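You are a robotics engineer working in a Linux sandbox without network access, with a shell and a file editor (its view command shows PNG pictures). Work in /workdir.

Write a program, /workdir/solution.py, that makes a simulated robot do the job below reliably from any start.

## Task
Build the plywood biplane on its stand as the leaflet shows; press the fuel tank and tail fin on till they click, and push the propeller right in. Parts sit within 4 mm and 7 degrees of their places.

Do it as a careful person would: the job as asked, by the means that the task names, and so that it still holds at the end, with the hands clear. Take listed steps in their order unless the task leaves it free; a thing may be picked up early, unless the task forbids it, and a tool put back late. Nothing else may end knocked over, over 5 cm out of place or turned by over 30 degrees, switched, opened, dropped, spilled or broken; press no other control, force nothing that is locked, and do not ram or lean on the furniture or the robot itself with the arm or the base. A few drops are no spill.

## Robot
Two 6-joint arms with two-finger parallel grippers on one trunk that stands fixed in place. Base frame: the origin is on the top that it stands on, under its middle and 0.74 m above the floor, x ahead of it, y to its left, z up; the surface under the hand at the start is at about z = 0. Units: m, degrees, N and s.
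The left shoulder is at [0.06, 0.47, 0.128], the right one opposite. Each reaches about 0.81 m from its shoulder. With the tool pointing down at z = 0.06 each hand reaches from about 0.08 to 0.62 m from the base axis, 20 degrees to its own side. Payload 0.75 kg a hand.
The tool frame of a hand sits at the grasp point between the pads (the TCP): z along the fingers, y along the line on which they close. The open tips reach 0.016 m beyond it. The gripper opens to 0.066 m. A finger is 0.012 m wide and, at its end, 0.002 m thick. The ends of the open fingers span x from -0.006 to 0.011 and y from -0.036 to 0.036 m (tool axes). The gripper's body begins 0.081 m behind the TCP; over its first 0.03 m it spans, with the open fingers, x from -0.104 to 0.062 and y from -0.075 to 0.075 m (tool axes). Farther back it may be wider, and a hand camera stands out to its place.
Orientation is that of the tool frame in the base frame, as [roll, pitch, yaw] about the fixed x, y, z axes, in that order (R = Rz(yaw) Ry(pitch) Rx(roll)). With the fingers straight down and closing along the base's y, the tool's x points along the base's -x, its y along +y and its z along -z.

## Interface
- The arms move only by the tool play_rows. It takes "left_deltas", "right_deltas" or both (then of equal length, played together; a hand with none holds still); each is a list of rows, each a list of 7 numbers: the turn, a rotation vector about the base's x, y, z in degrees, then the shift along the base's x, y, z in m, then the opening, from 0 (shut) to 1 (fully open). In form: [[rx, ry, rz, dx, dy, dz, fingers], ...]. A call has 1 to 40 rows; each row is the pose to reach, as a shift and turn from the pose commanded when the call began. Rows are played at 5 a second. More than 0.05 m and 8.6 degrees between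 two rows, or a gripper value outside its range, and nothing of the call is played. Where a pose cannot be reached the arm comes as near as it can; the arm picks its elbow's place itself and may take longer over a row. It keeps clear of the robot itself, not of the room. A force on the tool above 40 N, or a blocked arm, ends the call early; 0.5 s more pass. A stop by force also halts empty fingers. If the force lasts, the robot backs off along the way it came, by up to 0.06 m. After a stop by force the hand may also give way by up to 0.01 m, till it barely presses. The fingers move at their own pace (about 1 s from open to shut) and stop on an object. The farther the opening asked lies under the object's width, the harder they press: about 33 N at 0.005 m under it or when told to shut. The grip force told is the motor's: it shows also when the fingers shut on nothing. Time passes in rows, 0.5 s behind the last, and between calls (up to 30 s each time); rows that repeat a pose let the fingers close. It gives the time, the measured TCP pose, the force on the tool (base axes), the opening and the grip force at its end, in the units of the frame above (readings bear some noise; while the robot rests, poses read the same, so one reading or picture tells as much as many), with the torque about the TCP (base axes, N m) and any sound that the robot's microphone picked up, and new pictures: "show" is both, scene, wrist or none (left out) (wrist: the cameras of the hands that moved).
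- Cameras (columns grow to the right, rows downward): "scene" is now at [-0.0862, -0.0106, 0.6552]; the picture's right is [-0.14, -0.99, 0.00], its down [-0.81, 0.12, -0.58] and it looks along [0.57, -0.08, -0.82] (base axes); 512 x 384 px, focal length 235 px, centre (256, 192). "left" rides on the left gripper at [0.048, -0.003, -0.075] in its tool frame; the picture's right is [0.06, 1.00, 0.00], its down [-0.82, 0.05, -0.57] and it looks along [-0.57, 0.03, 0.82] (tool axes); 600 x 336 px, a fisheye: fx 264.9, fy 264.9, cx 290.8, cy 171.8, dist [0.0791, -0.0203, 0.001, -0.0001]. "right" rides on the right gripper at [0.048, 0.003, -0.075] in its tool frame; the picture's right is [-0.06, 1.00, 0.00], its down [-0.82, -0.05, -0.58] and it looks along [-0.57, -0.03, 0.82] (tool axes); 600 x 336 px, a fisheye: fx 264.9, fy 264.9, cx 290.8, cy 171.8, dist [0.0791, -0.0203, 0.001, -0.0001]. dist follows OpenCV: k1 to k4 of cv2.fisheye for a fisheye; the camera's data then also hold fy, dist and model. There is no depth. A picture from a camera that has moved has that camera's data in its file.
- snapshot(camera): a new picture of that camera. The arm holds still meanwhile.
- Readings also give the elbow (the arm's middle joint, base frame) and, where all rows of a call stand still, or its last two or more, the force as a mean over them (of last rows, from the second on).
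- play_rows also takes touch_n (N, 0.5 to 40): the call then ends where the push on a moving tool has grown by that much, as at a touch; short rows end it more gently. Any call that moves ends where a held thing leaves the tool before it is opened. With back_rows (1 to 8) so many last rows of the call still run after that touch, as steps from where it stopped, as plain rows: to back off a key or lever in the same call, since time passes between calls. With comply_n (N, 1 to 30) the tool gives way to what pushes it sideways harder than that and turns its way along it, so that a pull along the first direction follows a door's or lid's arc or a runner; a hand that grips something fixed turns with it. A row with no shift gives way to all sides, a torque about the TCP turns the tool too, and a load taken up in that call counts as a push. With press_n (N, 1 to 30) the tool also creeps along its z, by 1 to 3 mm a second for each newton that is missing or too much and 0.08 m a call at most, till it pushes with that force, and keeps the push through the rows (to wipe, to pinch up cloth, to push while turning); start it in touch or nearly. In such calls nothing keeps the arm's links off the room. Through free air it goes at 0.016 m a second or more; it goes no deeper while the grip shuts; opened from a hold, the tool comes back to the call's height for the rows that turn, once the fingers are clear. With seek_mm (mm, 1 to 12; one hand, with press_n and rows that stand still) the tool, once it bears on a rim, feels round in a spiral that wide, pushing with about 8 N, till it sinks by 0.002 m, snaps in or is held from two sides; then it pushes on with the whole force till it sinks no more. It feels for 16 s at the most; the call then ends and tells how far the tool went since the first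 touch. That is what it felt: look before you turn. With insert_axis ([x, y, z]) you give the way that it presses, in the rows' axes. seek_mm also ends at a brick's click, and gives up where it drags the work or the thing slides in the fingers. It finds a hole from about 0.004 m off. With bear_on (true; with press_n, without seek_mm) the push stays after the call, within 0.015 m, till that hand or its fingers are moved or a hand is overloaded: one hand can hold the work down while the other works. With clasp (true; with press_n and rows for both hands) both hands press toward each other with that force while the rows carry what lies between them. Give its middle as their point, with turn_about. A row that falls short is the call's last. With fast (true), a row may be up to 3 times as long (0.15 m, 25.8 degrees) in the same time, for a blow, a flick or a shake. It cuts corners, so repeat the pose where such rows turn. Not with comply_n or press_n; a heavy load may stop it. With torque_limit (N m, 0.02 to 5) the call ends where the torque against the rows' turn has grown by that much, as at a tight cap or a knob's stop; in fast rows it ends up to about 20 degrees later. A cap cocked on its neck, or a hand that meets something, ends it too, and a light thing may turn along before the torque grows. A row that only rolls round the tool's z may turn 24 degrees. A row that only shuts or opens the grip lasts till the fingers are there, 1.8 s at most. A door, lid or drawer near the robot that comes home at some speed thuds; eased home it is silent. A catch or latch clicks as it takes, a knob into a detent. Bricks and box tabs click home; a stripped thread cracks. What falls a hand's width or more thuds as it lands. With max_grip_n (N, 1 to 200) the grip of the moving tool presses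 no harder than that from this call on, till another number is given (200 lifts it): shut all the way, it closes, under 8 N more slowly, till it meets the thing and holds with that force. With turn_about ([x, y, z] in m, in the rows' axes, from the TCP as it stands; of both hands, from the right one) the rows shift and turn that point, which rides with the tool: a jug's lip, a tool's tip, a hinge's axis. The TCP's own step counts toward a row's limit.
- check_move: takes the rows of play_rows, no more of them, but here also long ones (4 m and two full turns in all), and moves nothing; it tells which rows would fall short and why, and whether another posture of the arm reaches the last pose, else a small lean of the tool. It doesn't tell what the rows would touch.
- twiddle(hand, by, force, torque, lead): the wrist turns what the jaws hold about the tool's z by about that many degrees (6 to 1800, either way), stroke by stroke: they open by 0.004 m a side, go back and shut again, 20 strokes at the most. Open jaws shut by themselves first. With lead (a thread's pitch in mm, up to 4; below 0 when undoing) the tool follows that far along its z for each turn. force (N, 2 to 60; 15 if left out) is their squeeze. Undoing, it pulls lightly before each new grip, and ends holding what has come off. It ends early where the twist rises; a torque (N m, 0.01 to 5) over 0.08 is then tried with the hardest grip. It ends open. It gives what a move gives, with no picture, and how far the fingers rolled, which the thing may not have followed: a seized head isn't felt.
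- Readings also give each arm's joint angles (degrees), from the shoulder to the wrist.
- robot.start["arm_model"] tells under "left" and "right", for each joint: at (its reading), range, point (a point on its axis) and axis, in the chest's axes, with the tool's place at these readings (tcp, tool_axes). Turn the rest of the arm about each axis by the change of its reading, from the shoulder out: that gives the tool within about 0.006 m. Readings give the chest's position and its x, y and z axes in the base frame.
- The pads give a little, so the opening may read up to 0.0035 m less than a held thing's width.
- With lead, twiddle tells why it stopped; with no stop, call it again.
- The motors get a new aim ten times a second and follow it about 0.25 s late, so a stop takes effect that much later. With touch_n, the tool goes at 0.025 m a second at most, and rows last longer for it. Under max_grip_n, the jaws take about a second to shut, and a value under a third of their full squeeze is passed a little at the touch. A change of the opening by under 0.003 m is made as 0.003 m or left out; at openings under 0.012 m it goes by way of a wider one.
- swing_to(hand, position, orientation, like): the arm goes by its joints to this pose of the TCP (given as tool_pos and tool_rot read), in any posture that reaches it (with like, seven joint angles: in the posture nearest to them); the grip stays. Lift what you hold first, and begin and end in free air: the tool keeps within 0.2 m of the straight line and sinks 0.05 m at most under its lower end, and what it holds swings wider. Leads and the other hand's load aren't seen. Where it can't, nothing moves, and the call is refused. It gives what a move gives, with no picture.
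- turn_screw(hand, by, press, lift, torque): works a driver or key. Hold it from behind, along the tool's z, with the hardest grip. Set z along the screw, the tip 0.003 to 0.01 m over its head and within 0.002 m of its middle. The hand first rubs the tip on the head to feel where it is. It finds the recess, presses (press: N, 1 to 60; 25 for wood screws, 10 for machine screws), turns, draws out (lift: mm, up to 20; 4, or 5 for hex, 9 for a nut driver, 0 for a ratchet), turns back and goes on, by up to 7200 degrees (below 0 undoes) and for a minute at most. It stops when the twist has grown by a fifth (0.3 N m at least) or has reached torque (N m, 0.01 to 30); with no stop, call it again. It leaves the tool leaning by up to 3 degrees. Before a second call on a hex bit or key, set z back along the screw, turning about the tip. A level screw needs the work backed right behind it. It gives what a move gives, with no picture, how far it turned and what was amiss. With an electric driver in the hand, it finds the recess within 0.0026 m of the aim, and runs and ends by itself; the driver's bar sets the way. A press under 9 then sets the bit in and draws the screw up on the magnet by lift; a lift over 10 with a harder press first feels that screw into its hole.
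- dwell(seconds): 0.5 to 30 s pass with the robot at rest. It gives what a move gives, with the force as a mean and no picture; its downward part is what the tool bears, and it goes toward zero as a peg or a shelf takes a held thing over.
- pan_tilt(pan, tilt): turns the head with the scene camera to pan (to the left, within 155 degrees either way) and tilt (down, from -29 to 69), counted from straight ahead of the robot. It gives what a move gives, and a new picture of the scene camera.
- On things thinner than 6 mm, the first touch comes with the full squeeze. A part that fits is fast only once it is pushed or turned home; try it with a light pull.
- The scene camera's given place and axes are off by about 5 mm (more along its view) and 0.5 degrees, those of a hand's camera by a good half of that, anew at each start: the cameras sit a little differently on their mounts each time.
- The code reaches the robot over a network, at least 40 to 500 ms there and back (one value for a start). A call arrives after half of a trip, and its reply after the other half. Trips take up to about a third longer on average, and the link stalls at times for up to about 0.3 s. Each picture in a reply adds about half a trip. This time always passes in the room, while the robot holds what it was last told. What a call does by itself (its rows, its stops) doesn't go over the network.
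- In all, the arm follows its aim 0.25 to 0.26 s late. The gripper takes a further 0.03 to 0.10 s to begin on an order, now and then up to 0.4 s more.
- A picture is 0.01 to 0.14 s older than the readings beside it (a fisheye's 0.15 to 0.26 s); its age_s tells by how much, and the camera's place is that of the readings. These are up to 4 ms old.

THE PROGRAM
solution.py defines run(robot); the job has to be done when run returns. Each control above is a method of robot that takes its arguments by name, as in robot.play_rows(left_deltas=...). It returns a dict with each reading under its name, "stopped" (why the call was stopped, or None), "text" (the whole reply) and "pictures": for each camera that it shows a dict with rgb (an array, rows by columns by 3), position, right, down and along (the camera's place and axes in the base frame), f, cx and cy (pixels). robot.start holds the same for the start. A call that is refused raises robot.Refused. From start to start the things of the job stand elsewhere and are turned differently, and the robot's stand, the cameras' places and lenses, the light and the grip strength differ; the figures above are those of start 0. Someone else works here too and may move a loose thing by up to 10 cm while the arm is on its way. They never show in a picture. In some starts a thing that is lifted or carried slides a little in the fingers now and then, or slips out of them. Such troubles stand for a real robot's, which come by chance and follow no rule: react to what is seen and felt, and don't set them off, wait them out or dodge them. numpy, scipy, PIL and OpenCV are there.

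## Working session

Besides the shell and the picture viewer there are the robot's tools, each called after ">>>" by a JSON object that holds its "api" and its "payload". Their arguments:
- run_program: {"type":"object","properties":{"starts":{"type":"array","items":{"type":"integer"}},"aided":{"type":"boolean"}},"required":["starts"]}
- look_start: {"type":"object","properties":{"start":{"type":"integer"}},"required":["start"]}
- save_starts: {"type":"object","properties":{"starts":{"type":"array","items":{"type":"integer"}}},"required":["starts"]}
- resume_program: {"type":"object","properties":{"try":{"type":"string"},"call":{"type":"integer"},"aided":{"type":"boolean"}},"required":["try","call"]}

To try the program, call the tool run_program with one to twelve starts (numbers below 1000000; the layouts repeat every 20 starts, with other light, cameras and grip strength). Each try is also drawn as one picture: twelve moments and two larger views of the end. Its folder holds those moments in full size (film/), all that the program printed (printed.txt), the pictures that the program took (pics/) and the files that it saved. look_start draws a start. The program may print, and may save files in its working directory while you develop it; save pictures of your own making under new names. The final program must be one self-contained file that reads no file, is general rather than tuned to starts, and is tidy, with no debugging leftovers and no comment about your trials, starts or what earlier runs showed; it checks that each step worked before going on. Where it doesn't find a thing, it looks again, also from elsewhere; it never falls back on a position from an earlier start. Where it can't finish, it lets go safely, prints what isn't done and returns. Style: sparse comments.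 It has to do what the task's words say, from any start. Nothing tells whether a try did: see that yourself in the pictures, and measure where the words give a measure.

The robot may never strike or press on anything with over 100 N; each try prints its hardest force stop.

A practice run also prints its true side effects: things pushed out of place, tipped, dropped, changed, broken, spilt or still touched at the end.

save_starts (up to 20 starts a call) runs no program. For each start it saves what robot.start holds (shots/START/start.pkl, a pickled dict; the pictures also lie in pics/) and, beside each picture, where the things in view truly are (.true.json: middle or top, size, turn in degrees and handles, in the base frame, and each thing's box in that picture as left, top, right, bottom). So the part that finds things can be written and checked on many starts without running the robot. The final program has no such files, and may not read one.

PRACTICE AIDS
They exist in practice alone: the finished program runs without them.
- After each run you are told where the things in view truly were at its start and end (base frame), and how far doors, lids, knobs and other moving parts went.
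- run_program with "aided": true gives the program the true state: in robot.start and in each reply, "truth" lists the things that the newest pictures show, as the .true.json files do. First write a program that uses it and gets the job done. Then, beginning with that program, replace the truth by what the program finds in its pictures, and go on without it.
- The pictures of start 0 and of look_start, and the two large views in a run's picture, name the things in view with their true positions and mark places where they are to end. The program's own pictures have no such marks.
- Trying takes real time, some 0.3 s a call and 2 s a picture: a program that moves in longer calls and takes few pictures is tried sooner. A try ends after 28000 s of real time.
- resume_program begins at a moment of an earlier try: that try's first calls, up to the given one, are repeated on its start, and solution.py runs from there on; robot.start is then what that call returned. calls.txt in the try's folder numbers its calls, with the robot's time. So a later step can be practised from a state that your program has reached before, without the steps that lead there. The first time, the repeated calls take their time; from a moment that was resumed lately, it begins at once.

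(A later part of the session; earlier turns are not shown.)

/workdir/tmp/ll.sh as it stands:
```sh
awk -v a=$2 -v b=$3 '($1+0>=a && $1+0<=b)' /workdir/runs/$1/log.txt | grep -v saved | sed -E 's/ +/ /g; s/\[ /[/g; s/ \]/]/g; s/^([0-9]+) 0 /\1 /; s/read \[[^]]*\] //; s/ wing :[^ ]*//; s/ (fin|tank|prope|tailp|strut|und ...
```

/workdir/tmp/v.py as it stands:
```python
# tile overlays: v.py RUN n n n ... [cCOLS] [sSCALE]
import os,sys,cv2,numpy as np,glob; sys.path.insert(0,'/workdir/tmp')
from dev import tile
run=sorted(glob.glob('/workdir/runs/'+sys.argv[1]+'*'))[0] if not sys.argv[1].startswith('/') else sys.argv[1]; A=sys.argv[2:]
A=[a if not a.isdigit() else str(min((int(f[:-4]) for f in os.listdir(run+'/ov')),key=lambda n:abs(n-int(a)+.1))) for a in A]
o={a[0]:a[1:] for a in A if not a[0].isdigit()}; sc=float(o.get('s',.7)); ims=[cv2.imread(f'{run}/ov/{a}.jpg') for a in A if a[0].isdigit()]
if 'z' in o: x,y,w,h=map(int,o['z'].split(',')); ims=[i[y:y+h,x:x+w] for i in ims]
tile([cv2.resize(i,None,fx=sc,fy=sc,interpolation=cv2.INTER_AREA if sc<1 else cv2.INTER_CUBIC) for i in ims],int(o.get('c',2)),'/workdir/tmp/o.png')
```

```bash
cd /workdir; cat src/g_plan.py
```

```text
from f_rig import *
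# ---------------------------------------------------------------- grips

class Part:
    """Where a part goes on the stand, on what, and how; and where it can be gripped.

    Its mouth is the middle of the joint's leading face, of the given size; it slides on by its depth.
    A site is (axis along which the fingers close, width, middle, cost of fitting the part with that grip).
    Its spot is (point, axes along which the fingertips may be open, opening) for pressing it down.
    """

    def __init__(self, place, on, depth, mouth, size, male, spot, sites, alike=(pose(),), axes=np.eye(3)):
        self.place, self.depth, self.size = pose(p=np.array(place) * MM), depth * MM, np.array(size) * MM
        self.mouth, self.on, self.male, self.sites, self.alike = pose(axes, np.array(mouth) * MM), on, male, sites, alike
        self.out, self.spot = axes[:, 2], spot


def wing_sites(chord):
    return ([(Y, chord, (x, 0, z), abs(x) / 20 + abs(z - 3) / 4) for x in (0, -25, 25, -55, 55) for z in (.7, 3, 5.3)]
            + [(Z, 6, (15, y * (chord / 2 - 7), 3), 12) for y in (-1, 1)])


def likes(height=None, ends=True):
    """The turns that leave a part looking the same: end for end, and upside down."""
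    return [A @ B for A in (pose(), pose(rz(np.pi)))[:1 + ends] for B in [pose()] + ([pose(ry(np.pi), height * MM * Z)] if height else [])]


PARTS = {
    'undercarriage': Part((0, -26, 8), 'stand', 12, (0, 0, 0), (24, 6), True, ((0, 0, 71), (X, Y), 0),
                          [(X, 6, (0, 0, 60), 0), (Y, 20, (0, 0, 60), .5), (X, 30, (0, 0, 49), .3), (Y, 36, (0, 0, 49), .3),
                           (Y, 6, (0, 0, 20), 1), (Y, 6, (23, 0, 30), 2), (Y, 6, (-23, 0, 30), 2)], likes()),
    'lower wing': Part((0, -26, 60), 'undercarriage', 19, (0, 0, 0), (6, 19), False, ((0, 0, 6), (X,), 18), wing_sites(42), likes(6)),
    'fuselage': Part((0, 2.9, 66), 'undercarriage', 13, (0, -28.9, 0), (6, 19), False, ((0, 9, 25.7), (X, Y), 0),
                     [(X, 18.5, (0, y, z), abs(y + 25) / 25) for y, z in ((-62, 22), (-29, 24), (-10, 22), (10, 17), (35, 20))]
                     + [(X, 6, (0, -28.9, 46), .7), (Y, 20, (0, -28.9, 60), 6), (Z, 34.7, (0, -60, 17.3), 12)]),
    'strut': Part((78, -26, 60), 'lower wing', 6, (0, 0, 0), (6, 25), True, ((0, 0, 64), (Y,), 0),
                  [(X, 6, (0, 0, 54), .5), (Y, 36, (0, 0, 52), .3), (X, 6, (0, 0, 32), 0), (Y, 36, (0, 0, 12), .3), (X, 6, (0, 0, 10), 3)], likes(64)),
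    'upper wing': Part((0, -26, 118), 'fuselage', 18, (0, 0, 0), (6, 19), False, ((0, 0, 6), (X,), 22), wing_sites(48), likes(6)),
    'tank': Part((0, -26, 124), 'fuselage', 12, (0, 0, 0), (6, 19), False, ((0, 0, 12.8), (Y,), 26),
                 [(X, 20, (0, y, z), abs(y) / 9) for y in (0, -9, 9) for z in (4.3, 8.5)] + [(Y, 36, (0, 0, z), .3) for z in (4.3, 8.5)]
                 + [(Z, 12.8, (0, y, 6.4), 9) for y in (-12, 12)], likes(12.8)),
    'tailplane': Part((0, 71, 91.7), 'fuselage', 18, (0, 0, 0), (6, 15), False, ((0, 0, 6), (X,), 16),
                      [(Y, 34, (0, 0, z), 0) for z in (.7, 5.3)] + [(Z, 6, (x, 9, 3), 3) for x in (-28, 28)], likes(6, False)),
    'fin': Part((0, 72.2, 97.7), 'fuselage', 12, (0, -1.2, 0), (6, 15), False, ((0, 5.5, 41.8), (Y,), 0),
                [(X, 6, (0, 2, 21.5), 0), (Y, 28, (0, -1.2, 8.5), .3), (X, 16, (0, -1.2, 8.5), .3), (X, 6, (0, 7, 33), 1)]),
    'propeller': Part((0, -75, 76), 'fuselage', 22, (0, 17, 10), (5, 5), True, None,
                      [(Y, 6, (x, -8.5, 10), abs(x) / 12 - 1.5) for x in (-19, 19, -32, 32)] + [(Z, 16, (x, -8.5, 10), 1) for x in (-22, 22)]
                      + [(Z, 15, (0, -12.5, 10), 1)], likes(20, False), rx(np.pi / 2)),
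}
SNAPPING = 'tank', 'fin'


class Grip:
    """A pose of the tool in a part's frame."""

    def __init__(self, T, width, cost, margin=16 * MM, askew=0):
        self.T, self.width, self.cost, self.askew = T, width, cost, askew
        self.opening = min(width + margin, WIDEST)


def backed(T, distance):
    return T @ pose(p=-distance * Z)


def grounded(name, start, grip, height):
    """The tool's pose for a grip on a loose part; fingertips that come near its underside are set at this height over it."""
    T = start @ grip.T
    low = min(apply(B, s.corners)[:, 2].min() for s, B in hand(T, grip.opening)[:2]) - apply(start, SHAPES[name].corners)[:, 2].min()
    return shifted(T, (height - low) * Z * (abs(low) < 3.5 * MM))


@functools.cache
def grips(name, tight=False):
    """The grips on a part. Those for tight places open less, and may be askew."""
    found, body = [], [(SHAPES[name], pose())]
    for (axis, width, middle, cost), angle, sign in itertools.product(PARTS[name].sites, range(-165, 181, 15), (1, -1)):
        approach = turn(axis * angle * DEG) @ (X if axis[2] else -Z)
        frame = pose(np.c_[np.cross(sign * axis, approach), sign * axis, approach], np.array(middle) * MM)
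        if gap(hand(frame @ pose(p=-PAD), (width + 5) * MM), body, 2 * MM) >= 1.5 * MM:
            for askew in (0, -8, 8) if tight else (0,):
                grip = Grip(frame @ pose(rx(askew * DEG)) @ pose(p=-PAD), width * MM, cost, (8 if tight else 16) * MM, abs(askew))
                if gap(hand(grip.T, grip.opening)[:2] + hand(backed(grip.T, 12 * MM), grip.opening)[:2], body, 2 * MM) >= 1.5 * MM:
                    found.append(grip)
    return found


def awkwardness(q):
    a = q / DEG
    return (max(55 - a[2], 0) / 25) ** 2 + (max(a[2] - 140, 0) / 20) ** 2 + (a[3] / 130) ** 2 + (max(35 - a[4], a[4] - 105, 0) / 18) ** 2 + (a[5] / 160) ** 4


def strain(arm, poses):
    """How awkward these poses are, one after the other; infinite if the arm can't take them."""
    qs = np.array([ik(arm.side, T) for T in poses])
    if not reachable(qs) or np.ptp(qs, axis=0).max() > 60 * DEG:
        return np.inf
    return max(awkwardness(q) for q in qs)


def tilted(part, corner, amount):
    """The part's pose, in its own frame, with one corner of the joint leading."""
    angles = np.where(part.size < 10 * MM, 10, 6) * corner * amount * DEG * (.7 if part is PARTS['upper wing'] else 1)
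    pivot = part.mouth @ pose(p=np.r_[corner * part.size / 2, 0])
    return pivot @ pose(turn([-angles[1], angles[0], 0])) @ inv(pivot)


CORNERS = np.array([(1, 1), (-1, -1), (1, -1), (-1, 1)])


class Planner:
    """Chooses arms and grips that take a part from where it is to its place."""

    def __init__(self, rig, thing, goal, obstacles=None):
        self.rig, self.thing, self.start, self.goal, self.part = rig, thing, thing.pose(), goal, PARTS[thing.name]
        self.obstacles = obstacles or rig.world.bodies(thing, *rig.arms)
        self.slack = 2.5 * MM * (thing.parent in rig.arms and not obstacles)
        if thing.parent is None:
            # A loose part that seems sunk into what it lies on is taken to lie on top.
            above = min(apply(self.start, thing.shape.corners), key=lambda corner: corner[2]) + 4 * MM * Z
            self.start = shifted(self.start, max(4 * MM - cast(self.obstacles, above, -Z[None])[0][0], 0) * Z)

    def cramp(self, arm, poses, width, least):
        room = .008
        for T in poses:
            room = self.rig.room(arm, ik(arm.side, T), self.obstacles, room, width)
            if room < least - self.slack:
                return np.inf
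        return (1 - room / .008) ** 2 * 2

    def picking(self, arm, grip):
        T = self.start @ grip.T
        cost = np.inf if T[2, 2] > .05 else strain(arm, [T, backed(T, .05), shifted(T, .04 * Z)]) * .6 + (1 + T[2, 2]) * 1.5
        if cost == np.inf:
            return cost
        if self.thing.parent in (None, *self.rig.arms):
            T = grounded(self.thing.name, self.start, grip, 2 * MM)
        return cost + self.cramp(arm, [T, backed(T, .02), backed(T, .05)], grip.opening, 1.2 * MM)

    def blinded(self, arm, grip, poses):
        """The cost of something coming close to the camera, or between it and the part."""
        eyes = np.array([apply(T, arm.camera.T[:3, 3]) for T in poses])
        cost = 7 * (1 - min(shape.nearest(apply(inv(B), eyes), .04) for shape, B in self.obstacles) / .04)
        for eye, T in zip(eyes, poses) if cost else ():
            rays = apply(T @ inv(grip.T), self.thing.shape.skin[::7]) - eye
            cost += 8 * (cast(self.obstacles, eye - 4 * MM * Z, rays / norm(rays, axis=1)[:, None])[0] < .05).mean()
        return cost

    def surroundings(self):
        points = np.vstack([apply(B, shape.skin) for shape, B in self.obstacles])
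        points = points[norm(points - apply(self.goal @ self.part.mouth, self.part.depth * Z), axis=1) < .035]
        return points[::len(points) // 40 + 1]

    def hidden(self, arm, T, width):
        """The share of what lies round the joint that is behind the fingers or outside the picture."""
        view = T @ arm.camera.T
        far = norm(self.surroundings - view[:3, 3], axis=1)
        rays = (self.surroundings - view[:3, 3]) / far[:, None]
        outside = (abs(rays @ view[:3, :2]) > [.82, .55]).any(1)
        return (outside | (cast(hand(T, width)[:2], view[:3, 3], rays, False)[0] < far)).sum() / max(len(far), 1)

    def corners(self, arm, grip, goal):
        entry = goal @ pose(p=self.part.out * self.part.depth)
        found = []
        for corner in CORNERS:
            T = entry @ tilted(self.part, corner, 1) @ grip.T
            # Feeling upward for the hole in the nose would lift the model out of its joints.
            cost = strain(arm, [T, goal @ grip.T, shifted(T, goal[:3, :3] @ self.part.out * .02)]) + 3 * (self.part.mouth[2, :2] @ corner > .5)
            if cost < np.inf:
                found.append((cost + self.cramp(arm, [T], grip.width, 2 * MM) + self.blinded(arm, grip, [T, goal @ grip.T]), corner))
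        return sorted((f for f in found if f[0] < np.inf), key=lambda f: f[0])

    def seating(self, arm, grip, alike):
        """The cost of fitting the part with this grip, turned as one of its likes."""
        T = self.goal @ alike @ grip.T
        if T[2, 2] > .05 or strain(arm, [T, backed(T, .04)]) == np.inf:
            return np.inf
        hovering = shifted(T, self.goal[:3, :3] @ self.part.out * (self.part.depth + 4 * MM))
        cost = grip.cost + (1 + T[2, 2]) * 3 + 2 * (alike[2, 2] < 0) + 10 * max(self.hidden(arm, hovering, grip.width) - .3, 0)
        cost += self.cramp(arm, [T], grip.width + 5 * MM, .5 * MM)
        cost += cost < np.inf and self.cramp(arm, [backed(T, .015), backed(T, .04)], grip.width + 10 * MM, 2 * MM)
        corners = self.corners(arm, Grip(alike @ grip.T, grip.width, 0), self.goal) if cost < np.inf else []
        return cost + corners[0][0] + .2 * (4 - len(corners)) if corners else np.inf

    def best_seating(self, arm, grip):
        return min(((self.seating(arm, grip, alike), alike) for alike in self.part.alike), key=lambda s: s[0])

    @staticmethod
    def apart(first, second):
        """Whether two hands can hold the part together, and come and go."""
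        a, b = first.T, second.T
        if a[:3, 2] @ b[:3, 2] > .5:
            return False
        holding = hand(a, first.width), hand(b, second.width)
        moving = [hand(g.T, g.width + .012) + hand(backed(g.T, .02), g.width + .012) for g in (first, second)]
        return all(gap(x, y, .006) >= .005 for x, y in ((moving[0], holding[1]), (moving[1], holding[0])))

    def meeting(self, giver, first, second):
        """A pose of the part at which one hand can pass it to the other."""
        taker, rng = self.rig.other(giver), self.rig.rng
        across = unit(first.T[:3, 2] - second.T[:3, 2]) * (1 if giver.side == 'right' else -1)
        base = turn(unit(np.cross(across, Y)) * np.arccos(np.clip(across @ Y, -1, 1)))
        middle, options = (first.T[:3, 3] + second.T[:3, 3]) / 2, []
        for _ in range(500):
            R = turn(rng.normal(size=3) * .35) @ ry(rng.uniform(-np.pi, np.pi)) @ base
            spot = rng.uniform([.12, -.25, .07], [.42, .25, .26])
            H = pose(R, spot - R @ middle)
            cost = strain(giver, [H @ first.T, backed(H @ first.T, .04)])
            cost += cost < np.inf and strain(taker, [H @ second.T, backed(H @ second.T, .05)])
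            if cost < np.inf:
                options.append((cost * .5 + spot[2] * 6 + 1.5 * np.exp(-(norm(spot[:2] - self.goal[:2, 3]) / .13) ** 2), H))
        for cost, H in sorted(options, key=lambda o: o[0])[:60]:
            qs = [ik(giver.side, H @ first.T), ik(taker.side, H @ second.T)]
            if all(self.rig.room(arm, ik(arm.side, T), self.obstacles, .021, WIDEST, load, q) > .02 for arm, T, load, q in (
                    (giver, H @ first.T, (self.thing.shape, inv(first.T)), None), (giver, backed(H @ first.T, .05), None, qs[1]),
                    (taker, H @ second.T, None, None), (taker, backed(H @ second.T, .05), None, qs[0]))):
                return cost, H
        return np.inf, None

    def picks(self, tight, avoid=()):
        """The ways to pick the part up as (cost, arm, grip), the best first."""
        self.rig.boldness = 6 * MM * tight
        found = [(self.picking(arm, grip) + grip.askew / 8 + avoid.count((arm, grip)), arm, grip)
                 for arm in self.rig.arms for grip in grips(self.thing.name, tight)]
        return sorted((f for f in found if f[0] < np.inf), key=lambda f: f[0])

    def pinches(self):
        """Some rough grips from above, wherever the fingers can span the part, as (arm, grip)."""
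        skin, centre, found = apply(self.start, self.thing.shape.skin), self.thing.centre(), []
        for point, yaw, lean in itertools.product([centre, *(.4 * centre + .6 * skin[::len(skin) // 15])], range(0, 360, 15), (-20, 0, 20)):
            R, local = rz(yaw * DEG) @ DOWN @ ry(lean * DEG), (skin - point) @ rz(yaw * DEG)
            span = local[abs(local[:, 0]) < 8 * MM, 1]
            if len(span) and np.ptp(span) < .057:
                middle = np.r_[(point + R[:, 1] * (span.min() + span.max()) / 2)[:2], skin[:, 2].min() + 7 * MM]
                T = pose(R, middle - R @ PAD)
                found += [(norm(middle - centre) / .005 + np.ptp(span) / .02 + strain(arm, [T]), arm, Grip(inv(self.start) @ T, np.ptp(span), 0, 9 * MM))
                          for arm in self.rig.arms]
        return list(itertools.islice(((arm, grip) for _, arm, grip in sorted(found, key=lambda f: f[0]) if self.picking(arm, grip) < np.inf
                                      and gap(hand(grip.T, grip.opening), [(self.thing.shape, pose())], MM) >= MM), 8))

    def ends(self):
        found = [(self.best_seating(arm, grip)[0], arm, grip) for arm in self.rig.arms for grip in grips(self.thing.name)]
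        return [f for f in found if f[0] < np.inf]

    def plan(self, starts):
        """The least cost from one of the starts on, and a list of (arm, grip, where that grip is taken)."""
        plans = [(cost + self.best_seating(arm, grip)[0], [(arm, grip, None)]) for cost, arm, grip in starts]
        best = min(plans, key=lambda p: p[0], default=(np.inf, None))
        if best[0] > 7 and starts:
            pairs = sorted(((a[0] + b[0] + 3, a, b) for a in starts for b in self.ends if a[1] is not b[1]), key=lambda p: p[0])
            tried = 0
            for cost, (_, giver, first), (_, taker, second) in pairs[:1500]:
                if cost + 1.5 > best[0] or tried > 25:
                    break
                if self.apart(first, second):
                    tried += 1
                    extra, H = self.meeting(giver, first, second)
                    if cost + extra < best[0]:
                        best = cost + extra, [(giver, first, None), (taker, second, H)]
        return best if best[0] < np.inf else (np.inf, None)
```

```bash
cd /workdir; W=190 bash tmp/ll.sh 040_start200 335 620 | head -230
```

```text
336 look *stand:0.80/34 fusel:0.96/38 lower:0.89/52 *fusel:0.80/214 upper:0.78/43 *tailp:0.94/144
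336 stage [0. 0. -18. 0. -0. -0. -2.5] seen [0.1 0. -17.8] rot [0. -0.1 0.] S [248.9 -15.9]
340 look *stand:0.89/39 fusel:0.97/83 lower:0.93/66 *fusel:0.85/162 upper:0.76/103 *tailp:0.93/122
340 DONE tailplane [3.9 -0.2 -0. 0. 0.2 -2.2] clicks 1
343 look stand:0.82/91 *fin:0.82/98
343 plan fin 1.2 [('left', 6, [0.0, 2.0, 22.0], [0.0, 0.0, -1.0])]
346 look *fin:0.93/85
348 look *fin:0.93/102
351 745 took fin w 4.9 [-0. -1.1 -0.9 -0.1 -0.1 -0.1]
353 look *fin:0.86/105
353 plan fin 0.9 [('left', 6, [-0.0, 1.0, 20.0], [-0.0, 0.0, -1.0])]
356 look *stand:0.99/41 fusel:0.95/154 *fusel:0.89/30 *fin:0.53/93
356 stage [2.6 2.6 14. 1. 0. 0. 0.] seen [-1. 0.5 32.2] rot [9.8 1. 1.8] S [249.2 -15.6]
358 look *stand:0.99/48 fusel:0.93/147 *fusel:0.93/47 *fin:0.59/89
358 stage [2.6 2.6 14. 1. 0. 0. 0.] seen [3. 1.7 15.3] rot [0.2 0.4 -0.2] S [249.1 -15.6]
360 look *stand:1.00/47 fusel:0.98/154 *fusel:0.93/29 *fin:0.56/91
360 stage [2.6 2.6 4. 1. 0. 0. 0.] seen [4.6 2.7 2.3] rot [-0.3 -0.5 0.] S [249.1 -15.6]
362 look *stand:0.98/46 fusel:0.96/154 *fusel:0.94/29 *fin:0.59/91
362 stage [2.6 2.6 4. 1. 0. 0. 0.] seen [3.3 3.5 2.5] rot [-0.2 -0.2 0.] S [249. -15.6]
365 look *stand:0.99/47 fusel:0.97/156 *fusel:0.93/28 *fin:0.68/91
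365 TROUBLE the fin has turned in the fingers
365 > recover fin
367 784 > look_over
369 792 look stand:0.86/33 fusel:0.99/61 lower:0.76/25 fusel:0.78/22 upper:0.76/69
370 look stand:0.85/39 *fin:0.70/92
370 plan fin 0.6 [('left', 6, [-0.0, 7.0, 30.0], [-0.0, -0.2, -1.0])]
372 look *stand:0.98/50 fusel:0.96/129 lower:0.84/28 *fusel:0.94/46 *fin:0.61/89
372 stage [2.6 2.6 14. 1. 0. 0. 0.] seen [1.3 4.2 40.3] rot [1. 1. 0.9] S [249.2 -15.6]
374 look *stand:0.98/52 fusel:0.95/134 lower:0.88/18 *fusel:0.97/47 *fin:0.58/90
374 stage [2.6 2.6 14. 1. 0. 0. 0.] seen [2.1 2.4 17.4] rot [0.5 0.3 0.6] S [249.2 -15.6]
376 look *stand:0.98/52 fusel:0.95/139 *fusel:0.94/48 *fin:0.64/93
376 stage [2.6 2.6 4. 1. 0. 0. 0.] seen [2.8 2.5 5.3] rot [0.3 0. 0.2] S [249.3 -15.6]
379 look *stand:0.93/53 fusel:0.96/140 *fusel:0.94/43 *fin:0.68/93
379 stage [-0.6 -0.6 -1. 1. -0.2 -0.2 -2.] seen [2.7 1.6 -2.3] rot [0.9 -0.2 -0.6] S [249.6 -15.4]
381 look *stand:0.98/53 fusel:0.96/138 *fusel:0.93/49 *fin:0.67/93
381 stage [-2.6 -2.6 -1. 1. -0.2 -0.2 -2.] seen [2.4 -0.2 -2.3] rot [1.1 0.4 -1.9] S [249.3 -15.6]
383 look *stand:0.97/53 fusel:0.96/133 lower:0.91/12 *fusel:0.93/49 *fin:0.67/82
383 stage [-4.6 -3.2 -1. 1. -0.2 -0.2 -2.] seen [1.7 0.8 -3.] rot [7.1 0.6 -2.2] S [249.4 -15.6]
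385 look *stand:0.96/62 fusel:0.98/112 lower:0.90/52 *fusel:0.92/35 *fin:0.79/79
385 stage [-6.6 -4.8 -1. 1. -0.2 -0.2 -2.] seen [-0.4 0.9 -2.5] rot [1.2 1.1 -1.8] S [249.5 -15.5]
387 look *stand:0.91/52 fusel:0.96/99 lower:0.93/19 *fusel:1.00/31 *fin:0.71/82
387 stage [-0.2 0.5 -3. 0. -0.1 -0.1 -2.] seen [-0.1 1.8 -7.8] rot [-0.2 -3. 2.1] S [250.3 -15.3]
389 look *stand:0.99/48 fusel:0.94/114 *fusel:1.00/30 *fin:0.75/83
389 stage [0. 0. -12. 0. -0. -0. -2.5] seen [0. 1.6 -7.9] rot [-0.2 0.1 -0.3] S [250.2 -15.3]
391 look *stand:1.00/46 fusel:0.96/115 *fusel:1.00/30 *fin:0.76/88
391 stage [0. 0. -12. 0. -0. -0. -4.] seen [-0.1 1.6 -7.8] rot [-0.4 0.5 -0.] S [249.8 -15.5]
393 look *stand:1.00/48 fusel:0.94/116 *fusel:1.00/29 *fin:0.77/87
393 stage [0. 0. -12. 0. -0. -0. -6.] seen [0.1 1.6 -7.8] rot [-1. 0.8 -0.6] S [249.8 -15.5]
395 look *stand:0.99/50 fusel:0.93/117 lower:0.92/16 *fusel:0.97/49 *fin:0.76/93
395 stage [0 0 10 0 0 0 0] seen [-1.1 -1.2 9.] rot [-3.1 0.3 0.3] S [249.5 -15.9]
395 > withdraw fin 
397 look *stand:1.00/49 fusel:0.95/127 *fusel:0.93/51 *fin:0.60/91
397 stage [2.6 -2.6 14. 1. 0. 0. 0.] seen [0.9 -3.3 11.9] rot [0.2 0.1 0.3] S [249.7 -15.9]
399 look *stand:0.99/49 fusel:0.97/128 *fusel:0.92/42 *fin:0.64/96
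399 stage [2.6 -2.6 4. 1. 0. 0. 0.] seen [4. -3.8 3.1] rot [-5.2 -0.5 0.9] S [249.6 -15.9]
401 look *stand:0.99/47 fusel:0.99/136 *fusel:0.93/28 *fin:0.54/95
401 stage [2.6 -2.6 4. 1. 0. 0. 0.] seen [2.8 -2.3 2.4] rot [0.3 -0.1 0.1] S [249.6 -15.9]
404 look *stand:0.96/45 fusel:0.98/141 *fusel:0.92/25 *fin:0.58/96
404 stage [-0.6 0.6 -1. 1. -0.2 0.2 -2.] seen [0.3 0.9 -3.] rot [0.5 -0.4 -0.1] S [249.7 -15.8]
406 look *stand:1.00/45 fusel:0.97/104 *fusel:0.96/29 *fin:0.60/97
406 stage [0.1 0.4 -3.5 0. -0.1 0.1 -2.] seen [-0. 0.3 -5.4] rot [-0.3 -0.3 0.6] S [249.5 -16.1]
408 look *stand:0.99/46 fusel:0.97/109 *fusel:0.95/29 *fin:0.66/95
408 stage [0. 0. -12. 0. -0. -0. -2.5] seen [-0.1 0.4 -5.4] rot [-0.2 0.6 -0.4] S [249.5 -16.2]
410 look *stand:1.00/46 fusel:0.95/111 *fusel:0.96/29 *fin:0.62/95
410 stage [0. 0. -12. 0. -0. -0. -4.] seen [-0.2 0.4 -5.4] rot [-0.4 0.8 0.] S [249.6 -16.2]
412 look *stand:0.99/44 fusel:0.96/111 *fusel:0.94/29 *fin:0.60/95
412 stage [0. 0. -12. 0. -0. -0. -6.] seen [-0. 0.6 -5.2] rot [-0.5 0.8 -0.4] S [249.6 -16.3]
414 look *stand:0.97/44 fusel:0.93/120 *fusel:0.95/27 *fin:0.60/98
414 stage [0 0 10 0 0 0 0] seen [-0.5 0.2 15.2] rot [-0.7 0.2 0.8] S [249.6 -16.1]
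414 > withdraw fin 
416 look *stand:1.00/48 fusel:0.96/134 *fusel:0.97/37 *fin:0.64/98
416 stage [2.6 2.6 14. 1. 0. 0. 0.] seen [0.8 0.9 13.2] rot [0.1 0. -0.1] S [249.6 -15.9]
418 look *stand:1.00/46 fusel:0.98/136 *fusel:0.93/24 *fin:0.63/98
418 stage [2.6 2.6 4. 1. 0. 0. 0.] seen [1.5 3. 5.5] rot [0. 0.3 -0.1] S [249.7 -15.9]
421 look *stand:1.00/46 fusel:0.96/139 *fusel:0.91/26 *fin:0.71/96
421 stage [-0.6 -0.6 -1. 1. -0.2 -0.2 -2.] seen [1.6 2.2 -2.8] rot [3.6 -0.1 -0.9] S [250.1 -15.7]
423 look *stand:0.96/50 fusel:0.95/132 *fusel:0.90/28 *fin:0.67/98
423 stage [-2.6 -2.6 -1. 1. -0.2 -0.2 -2.] seen [1.9 0.4 -2.6] rot [0. 0.4 -1.9] S [249.8 -15.7]
425 look *stand:0.97/49 fusel:0.95/129 *fusel:0.85/27 *fin:0.69/97
425 stage [-4.6 -3.8 -1. 1. -0.2 -0.2 -2.] seen [-0.1 0.4 -5.4] rot [-0.5 -0.3 -1.9] S [249.6 -15.7]
427 look *stand:1.00/43 fusel:0.94/97 *fusel:1.00/28 *fin:0.64/97
427 stage [-0.1 0.2 -5.9 0. -0.1 -0.1 -2.] seen [-0.2 0.4 -4.5] rot [-1. -0.6 0.5] S [249.1 -16.2]
429 look *stand:1.00/43 fusel:0.95/95 *fusel:0.95/30 *fin:0.61/98
429 stage [0. 0. -12. 0. -0. -0. -2.5] seen [-0.1 0.4 -4.3] rot [-0.2 1.2 0.] S [249.5 -16.1]
431 look *stand:1.00/42 fusel:0.94/98 *fusel:0.97/27 *fin:0.60/98
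431 stage [0. 0. -12. 0. -0. -0. -4.] seen [-0.3 0.4 -4.4] rot [-0.7 1.4 0.2] S [249.5 -16.3]
433 look *stand:1.00/42 fusel:0.96/95 *fusel:0.97/27 *fin:0.60/97
433 stage [0. 0. -12. 0. -0. -0. -6.] seen [-0.1 0.8 -4.7] rot [-0.2 1.6 -0.1] S [249.6 -16.2]
435 look *stand:0.98/42 fusel:0.93/101 *fusel:0.99/27 *fin:0.69/102
435 stage [0 0 10 0 0 0 0] seen [-1.7 -0.8 6.8] rot [-0.9 0.7 0.9] S [249.2 -16.3]
435 > withdraw fin 
437 look *stand:1.00/42 fusel:0.96/136 *fusel:0.90/26 *fin:0.60/102
437 stage [2.6 -2.6 14. 1. 0. 0. 0.] seen [2.5 -3.9 12.7] rot [-0. -0.1 0.5] S [249.7 -16.1]
439 look *stand:0.99/44 fusel:0.98/132 *fusel:0.88/26 *fin:0.60/101
439 stage [2.6 -2.6 4. 1. 0. 0. 0.] seen [4.2 -3.2 3.5] rot [-0.1 -0.5 0.3] S [249.7 -16.1]
441 look *stand:0.98/43 fusel:0.97/135 *fusel:0.87/25 *fin:0.60/100
441 stage [2.6 -2.6 4. 1. 0. 0. 0.] seen [3.8 -2.7 3.3] rot [-0. -0.3 0.] S [249.7 -16.]
444 look *stand:1.00/41 fusel:0.98/134 *fusel:0.89/24 *fin:0.61/100
444 stage [-0.6 0.6 -1. 1. -0.2 0.2 -2.] seen [2.3 0.1 -2.6] rot [0. -0.5 -0.3] S [249.6 -16.1]
446 look *stand:0.97/41 fusel:0.97/131 *fusel:0.88/21 *fin:0.57/100
446 stage [-2.6 1.3 -1. 1. -0.2 0.2 -2.] seen [-0.6 1.6 -4.4] rot [0.2 -0.3 -0.7] S [249.7 -16.]
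448 look *stand:0.99/40 fusel:0.96/95 *fusel:0.98/26 *fin:0.61/100
448 stage [-0.3 0.8 -4.9 0. -0.1 0.1 -2.] seen [-0.4 0.1 -6.6] rot [-0.5 0.6 -0.2] S [249.5 -16.2]
450 look *stand:0.99/42 fusel:0.96/97 *fusel:0.97/26 *fin:0.60/100
450 stage [0. 0. -12. 0. -0. -0. -2.5] seen [-0.3 0. -6.6] rot [-0.8 1.1 0.1] S [249.5 -16.2]
452 look *stand:1.00/40 fusel:0.95/96 *fusel:1.00/25 *fin:0.60/101
452 stage [0. 0. -12. 0. -0. -0. -4.] seen [-0.3 0.1 -6.7] rot [-0.2 1.5 -0.2] S [249.5 -16.2]
454 look *stand:0.98/39 fusel:0.95/93 *fusel:0.98/25 *fin:0.58/103
454 stage [0. 0. -12. 0. -0. -0. -6.] seen [-0.3 -0.1 -6.4] rot [-0.8 1. 0.1] S [249.7 -16.]
456 look *stand:0.99/39 fusel:0.91/106 *fusel:1.00/22 *fin:0.56/108
456 stage [0 0 10 0 0 0 0] seen [-1.5 -0.1 13.3] rot [-0.1 0.4 0.7] S [249.6 -16.1]
456 > withdraw fin 
458 look *stand:1.00/42 fusel:0.97/124 *fusel:0.92/26 *fin:0.61/109
458 stage [2.6 2.6 14. 1. 0. 0. 0.] seen [2.2 0.6 13.6] rot [0.2 -0. 0.3] S [249.7 -16.]
460 look *stand:0.98/43 fusel:0.95/131 *fusel:0.89/22 *fin:0.63/103
460 stage [2.6 2.6 4. 1. 0. 0. 0.] seen [3. 3.3 3.2] rot [4.8 0.3 0.2] S [249.8 -16.]
463 look *stand:0.96/48 fusel:0.96/128 *fusel:0.95/25 *fin:0.68/102
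463 stage [-0.6 -0.6 -1. 1. -0.2 -0.2 -2.] seen [-0.3 1.1 -5.4] rot [0.2 -0.7 0.3] S [250. -15.8]
465 look *stand:1.00/40 fusel:0.97/104 *fusel:1.00/24 *fin:0.67/101
465 stage [-0.2 0.5 -5.9 0. -0.1 -0.1 -2.] seen [-0.1 1.2 -5.6] rot [0.3 -0.2 0.2] S [250.1 -16.]
467 look *stand:0.99/41 fusel:0.97/104 *fusel:1.00/23 *fin:0.65/102
467 stage [0. 0. -12. 0. -0. -0. -2.5] seen [-0.1 1.1 -8.4] rot [0.3 0.6 -0.5] S [249.8 -16.1]
469 look *stand:0.99/41 fusel:0.96/95 *fusel:1.00/23 *fin:0.66/101
469 stage [0. 0. -12. 0. -0. -0. -4.] seen [-0.2 1.1 -8.4] rot [-0.1 0. -0.2] S [249.7 -16.2]
471 look *stand:1.00/42 fusel:0.95/96 *fusel:1.00/23 *fin:0.64/102
471 stage [0. 0. -12. 0. -0. -0. -6.] seen [-0.2 1.2 -8.4] rot [-0.1 -0. 0.1] S [250. -16.3]
477 1005 !! play_rows heard: thud
478 look *stand:0.99/33 fusel:0.88/103 *fusel:0.84/21 *fin:0.08/101
478 TROUBLE the fin is not where it should be
478 > recover fin
482 look stand:0.33/126 fusel:0.89/69 lower:0.33/117 fusel:0.80/63 upper:0.57/179 *fin:0.13/72
482 misfit fin [3.7 -0.1 0.5 0.3]
482 > look_over
484 1023 look stand:0.82/32 fusel:0.97/64 lower:0.72/24 fusel:0.86/21 upper:0.76/62
486 look stand:0.84/128 fusel:0.90/91 lower:0.83/107 fusel:0.73/66 upper:0.57/183 *fin:0.12/55
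486 misfit fin [4. -0. 0.2 0.2]
486 > look_over
488 1032 look stand:0.90/31 fusel:0.98/62 lower:0.77/25 fusel:0.81/20 upper:0.76/51
488 1032 > search fin
489 1033 look stand:0.89/31 fusel:0.97/64 lower:0.78/25 fusel:0.80/22 upper:0.76/51
492 look stand:0.81/142 fusel:0.97/17 lower:0.74/91 fusel:0.80/17
492 identify fin True [109. 2. 9.] [0.99 0.02 -0.16]
494 look stand:0.79/155 fusel:0.94/20 lower:0.82/60 fusel:0.78/17 *fin:0.75/70
494 plan fin 8.4 [('left', 28, [0.0, -1.0, 8.0], [-0.5, 0.0, 0.9]), ('right', 6, [0.0, 2.0, 22.0], [0.0, 0.0, -1.0])]
497 look *stand:0.67/138 fusel:0.97/25 fusel:0.81/12 *fin:0.78/82
499 look *stand:0.60/112 fusel:0.96/28 fusel:0.85/15 *fin:0.72/93
501 1062 !! play_rows left hand out of reach, approached as far as the arm can: row 3 (row 3: the arm would meet the robot's body; short by 0.004 m and 0.0 degrees)
501 1062 TROUBLE a move ended early: out of reach
501 1062 > recover fin
507 look stand:0.80/147 fusel:0.97/21 lower:0.79/52 fusel:0.80/21 *fin:0.80/77
507 > drag fin
510 look *stand:0.71/130 lower:0.75/17 *fin:0.80/99
512 look *stand:0.65/108 *fin:0.79/120
522 look stand:0.85/150 lower:0.94/43 fusel:0.80/22
522 identify fin True [122. 81. 8.] [0.99 0.03 -0.16]
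524 look stand:0.90/144 fusel:0.99/39 lower:0.84/50 fusel:0.86/52 *fin:0.75/112
524 plan fin 5.3 [('left', 28, [0.0, -1.0, 8.0], [-1.0, 0.0, 0.3]), ('right', 6, [0.0, 2.0, 22.0], [0.0, 0.0, -1.0])]
527 look *stand:0.74/123 fusel:1.00/12 lower:0.96/12 *fin:0.82/99
529 look *stand:0.78/93 *fin:0.80/119
532 1127 took fin w 27.0 [1.3 0. 0.5 -0.1 0.3 0.]
534 look *stand:0.69/68 lower:0.92/23 *fin:0.70/131
534 plan fin 4.7 [('left', 28, [2.0, -1.0, 9.0], [-1.0, 0.0, 0.3]), ('right', 6, [0.0, 2.0, 22.0], [0.0, 0.0, -1.0])]
536 look fusel:0.98/128 *fin:0.72/127
539 look *fin:0.90/45
541 look *fin:0.91/68
545 1154 took fin w 4.9 [0. -1.7 0.2 -0.2 0. 0.1]
550 look *fin:0.87/75
550 plan fin 0.1 [('right', 6, [-0.0, -1.0, 22.0], [-0.0, -0.0, -1.0])]
552 look *stand:0.92/83 fusel:0.96/68 lower:0.93/42 *fusel:0.75/49 upper:0.67/14 *fin:0.82/75
552 stage [-2.6 2.6 14. 1. 0. 0. 0.] seen [-2.8 -1.4 40.] rot [-0.5 -0.6 0.1] S [250. -15.8]
554 look *stand:0.89/112 fusel:0.99/71 lower:0.99/22 *fusel:0.65/40 upper:0.66/20 *fin:0.72/71
554 stage [-2.6 2.6 14. 1. 0. 0. 0.] seen [-3.4 1.6 15.3] rot [-0.2 0. -0.4] S [250. -15.8]
556 look *stand:0.86/135 fusel:0.99/67 *fusel:0.63/40 upper:0.69/22 *fin:0.71/71
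556 stage [-2.6 2.6 4. 1. 0. 0. 0.] seen [-3.4 3.5 3.7] rot [0.1 -0. -0.4] S [250. -15.8]
559 look *stand:0.84/120 fusel:0.98/60 *fusel:0.59/51 upper:0.56/24 *fin:0.78/72
559 stage [0.6 -0.6 -1. 1. 0.2 -0.2 -2.] seen [-0.3 1. -4.5] rot [-1.7 0.6 -0.] S [249.7 -15.8]
561 look *stand:0.79/121 fusel:0.95/86 *fusel:0.67/64 upper:0.66/24 *fin:0.77/72
561 stage [-0.1 0.5 -5. 0. 0.1 -0.1 -2.] seen [0.1 0.7 -5.8] rot [2.2 1.9 -0.4] S [250. -15.9]
563 look *stand:0.80/86 fusel:0.89/73 *fusel:0.75/48 upper:0.60/28 *fin:0.79/61
563 stage [0. 0. -12. 0. -0. -0. -2.5] seen [-0.3 2.4 -13.6] rot [-2.1 -2.4 -0.6] S [249.9 -15.8]
564 1196 !! play_rows heard: snap
569 look *stand:0.90/70 fusel:0.93/96 lower:0.68/26 *fusel:0.57/105 upper:0.58/52 *fin:0.74/64
569 DONE fin [6.8 1. 4.4 -6.8 4.4 0.4] clicks 2
572 look fusel:0.87/110 *prope:0.97/110
572 plan propeller 5.3 [('right', 6, [32.0, -8.0, 10.0], [0.3, 0.0, -1.0])]
575 look fusel:0.86/72 *prope:0.92/68
577 look fusel:0.83/79 *prope:0.90/86
580 1230 took propeller w 4.9 [-0.3 0. -0. -0.2 0.3 0.2]
582 look fusel:0.95/63 *prope:0.93/111
582 plan propeller 5.0 [('right', 6, [32.0, -9.0, 11.0], [0.3, 0.0, -1.0])]
584 look *stand:0.91/37 lower:0.90/66 *fusel:0.82/76 upper:0.91/56 *prope:0.96/111
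584 stage [2.6 -2.6 14. 1. 0. 0. 0.] seen [-0.8 -0.8 32.8] rot [-1. 0.2 -0.8] S [249.5 -15.9]
586 look *stand:1.00/27 lower:0.97/49 *fusel:0.83/102 upper:0.92/54 *prope:0.97/108
586 stage [2.6 -2.6 14. 1. 0. 0. 0.] seen [4.7 -10. 13.] rot [0.2 0.1 0.2] S [249.4 -15.9]
588 look *stand:1.00/18 lower:0.80/46 *fusel:0.80/137 upper:0.90/60 *prope:0.97/110
588 stage [2.6 -2.6 4. 1. 0. 0. 0.] seen [4. -5.3 3.4] rot [0.8 -0. -0.1] S [249.5 -15.9]
590 look *stand:0.94/16 lower:0.75/31 *fusel:0.77/143 upper:0.98/58 *prope:0.98/113
590 stage [2.6 -2.6 4. 1. 0. 0. 0.] seen [2.1 -6.1 2.] rot [0.5 0.5 0.] S [249.4 -15.9]
592 look *stand:0.98/16 lower:0.75/31 *fusel:0.80/140 upper:0.98/59 *prope:0.97/113
592 stage [2.6 -2.6 4. 1. 0. 0. 0.] seen [2.7 -4.8 2.7] rot [0.4 0.3 -0.1] S [249.4 -15.9]
595 look *stand:1.00/21 lower:0.83/23 *fusel:0.72/97 upper:0.22/68 *prope:0.94/112
595 stage [-0.6 0.6 -1. 1. -0.2 0.2 -2.] seen [1.8 -1.7 1.] rot [1.6 -0.5 0.8] S [249.4 -15.9]
597 look *stand:0.97/24 lower:0.70/20 *fusel:0.63/75 upper:0.23/71 *prope:0.97/108
597 stage [-2.6 2.6 -1. 1. -0.2 0.2 -2.] seen [-1.1 1.6 0.6] rot [0.4 -0.1 0.9] S [249.5 -16.]
599 look *stand:0.95/26 lower:0.91/20 *fusel:0.65/73 upper:0.20/69 *prope:0.96/105
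599 stage [-2.6 2.6 -1. 1. -0.2 0.2 -2.] seen [0.2 -0.9 -0.7] rot [1.2 -0.5 0.8] S [249.4 -15.9]
601 look *stand:0.99/27 lower:0.99/14 *fusel:0.60/75 upper:0.16/67 *prope:0.97/108
601 stage [-3.6 4.3 -1. 1. -0.2 0.2 -2.] seen [-3. 2.5 1.4] rot [-1.3 -2.3 -0.6] S [249.3 -15.9]
603 look *stand:0.99/42 lower:0.81/36 *fusel:0.75/136 upper:0.26/82 *prope:0.97/109
603 stage [0 0 10 0 0 0 0] seen [-3.5 5.6 10.7] rot [0.5 0.5 0.] S [249.6 -16.]
603 > withdraw propeller 
605 look *stand:0.94/51 lower:0.85/31 *fusel:0.76/176 upper:0.82/43 *prope:0.96/109
605 stage [-2.6 -2.6 14. 1. 0. 0. 0.] seen [-4.1 -4.5 13.9] rot [-0. 0.2 -0.3] S [249.7 -16.1]
607 look *stand:0.99/48 lower:0.83/33 *fusel:0.73/187 upper:0.87/45 *prope:0.96/108
607 stage [-2.6 -2.6 4. 1. 0. 0. 0.] seen [-3.1 -2. 5.3] rot [-0.2 -0.2 -0.1] S [249.6 -16.]
610 look *stand:1.00/32 lower:0.69/29 *fusel:0.36/126 upper:0.09/61 *prope:0.95/93
610 TROUBLE the fuselage is not where it should be
610 > recover propeller
612 1289 > look_over
614 1296 look stand:0.82/28 fusel:0.98/70 lower:0.46/17 fusel:0.75/20 upper:0.42/53
615 look stand:0.95/37 fusel:1.00/84 lower:0.77/34 *prope:0.93/108
615 plan propeller 5.1 [('right', 6, [32.0, -8.0, 10.0], [0.3, 0.0, -1.0])]
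617 look *stand:0.98/43 lower:0.79/59 *fusel:0.64/66 upper:0.93/42 *prope:0.96/92
617 stage [2.6 -2.6 14. 1. 0. 0. 0.] seen [-3. -7.4 42.4] rot [0.6 -5. -1.7] S [249.6 -16.2]
619 look *stand:0.99/48 lower:0.88/41 *fusel:0.71/118 upper:0.80/76 *prope:0.97/90
619 stage [2.6 -2.6 14. 1. 0. 0. 0.] seen [1.7 -3. 13.2] rot [0.3 -0. -0.1] S [249.4 -16.]
```

```bash
cd /workdir; export OMP_NUM_THREADS=1; python3 tmp/v.py 040_start200 552 561 563 569 584 586 c3 s0.9 2>&1 | tail -2; ls runs/040_start200 runs/040_start200/film; grep -n -E '^(55[0-9]|56[0-9]) ' runs/040_start200/calls.txt | cut -c1-220
```

```text
runs/040_start200:
calls.pkl
calls.txt
film
film.png
log.txt
ov
pics
printed.txt
solution.py
state_0.pkl
state_1.pkl
state_2.pkl
state_3.pkl
state_4.pkl
state_5.pkl
state_6.pkl
state_7.pkl
state_8.pkl
state_9.pkl

runs/040_start200/film:
00_0s.png
01_67s.png
02_164s.png
03_257s.png
04_488s.png
05_757s.png
06_1023s.png
07_1277s.png
08_1564s.png
09_1736s.png
10_1829s.png
11_1964s.png
550:550 1166.0 s snapshot
551:551 1170.6 s play_rows
552:552 1170.7 s snapshot
553:553 1173.6 s play_rows
554:554 1173.7 s snapshot
555:555 1177.2 s play_rows
556:556 1177.3 s snapshot
557:557 1180.6 s play_rows
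558:558 1184.4 s play_rows
559:559 1184.5 s snapshot
560:560 1188.2 s play_rows
561:561 1188.3 s snapshot
562:562 1193.0 s play_rows
563:563 1193.1 s snapshot
564:564 1196.4 s play_rows
565:565 1199.4 s play_rows
566:566 1201.6 s play_rows
567:567 1203.0 s play_rows
568:568 1205.6 s play_rows
569:569 1205.8 s snapshot
```

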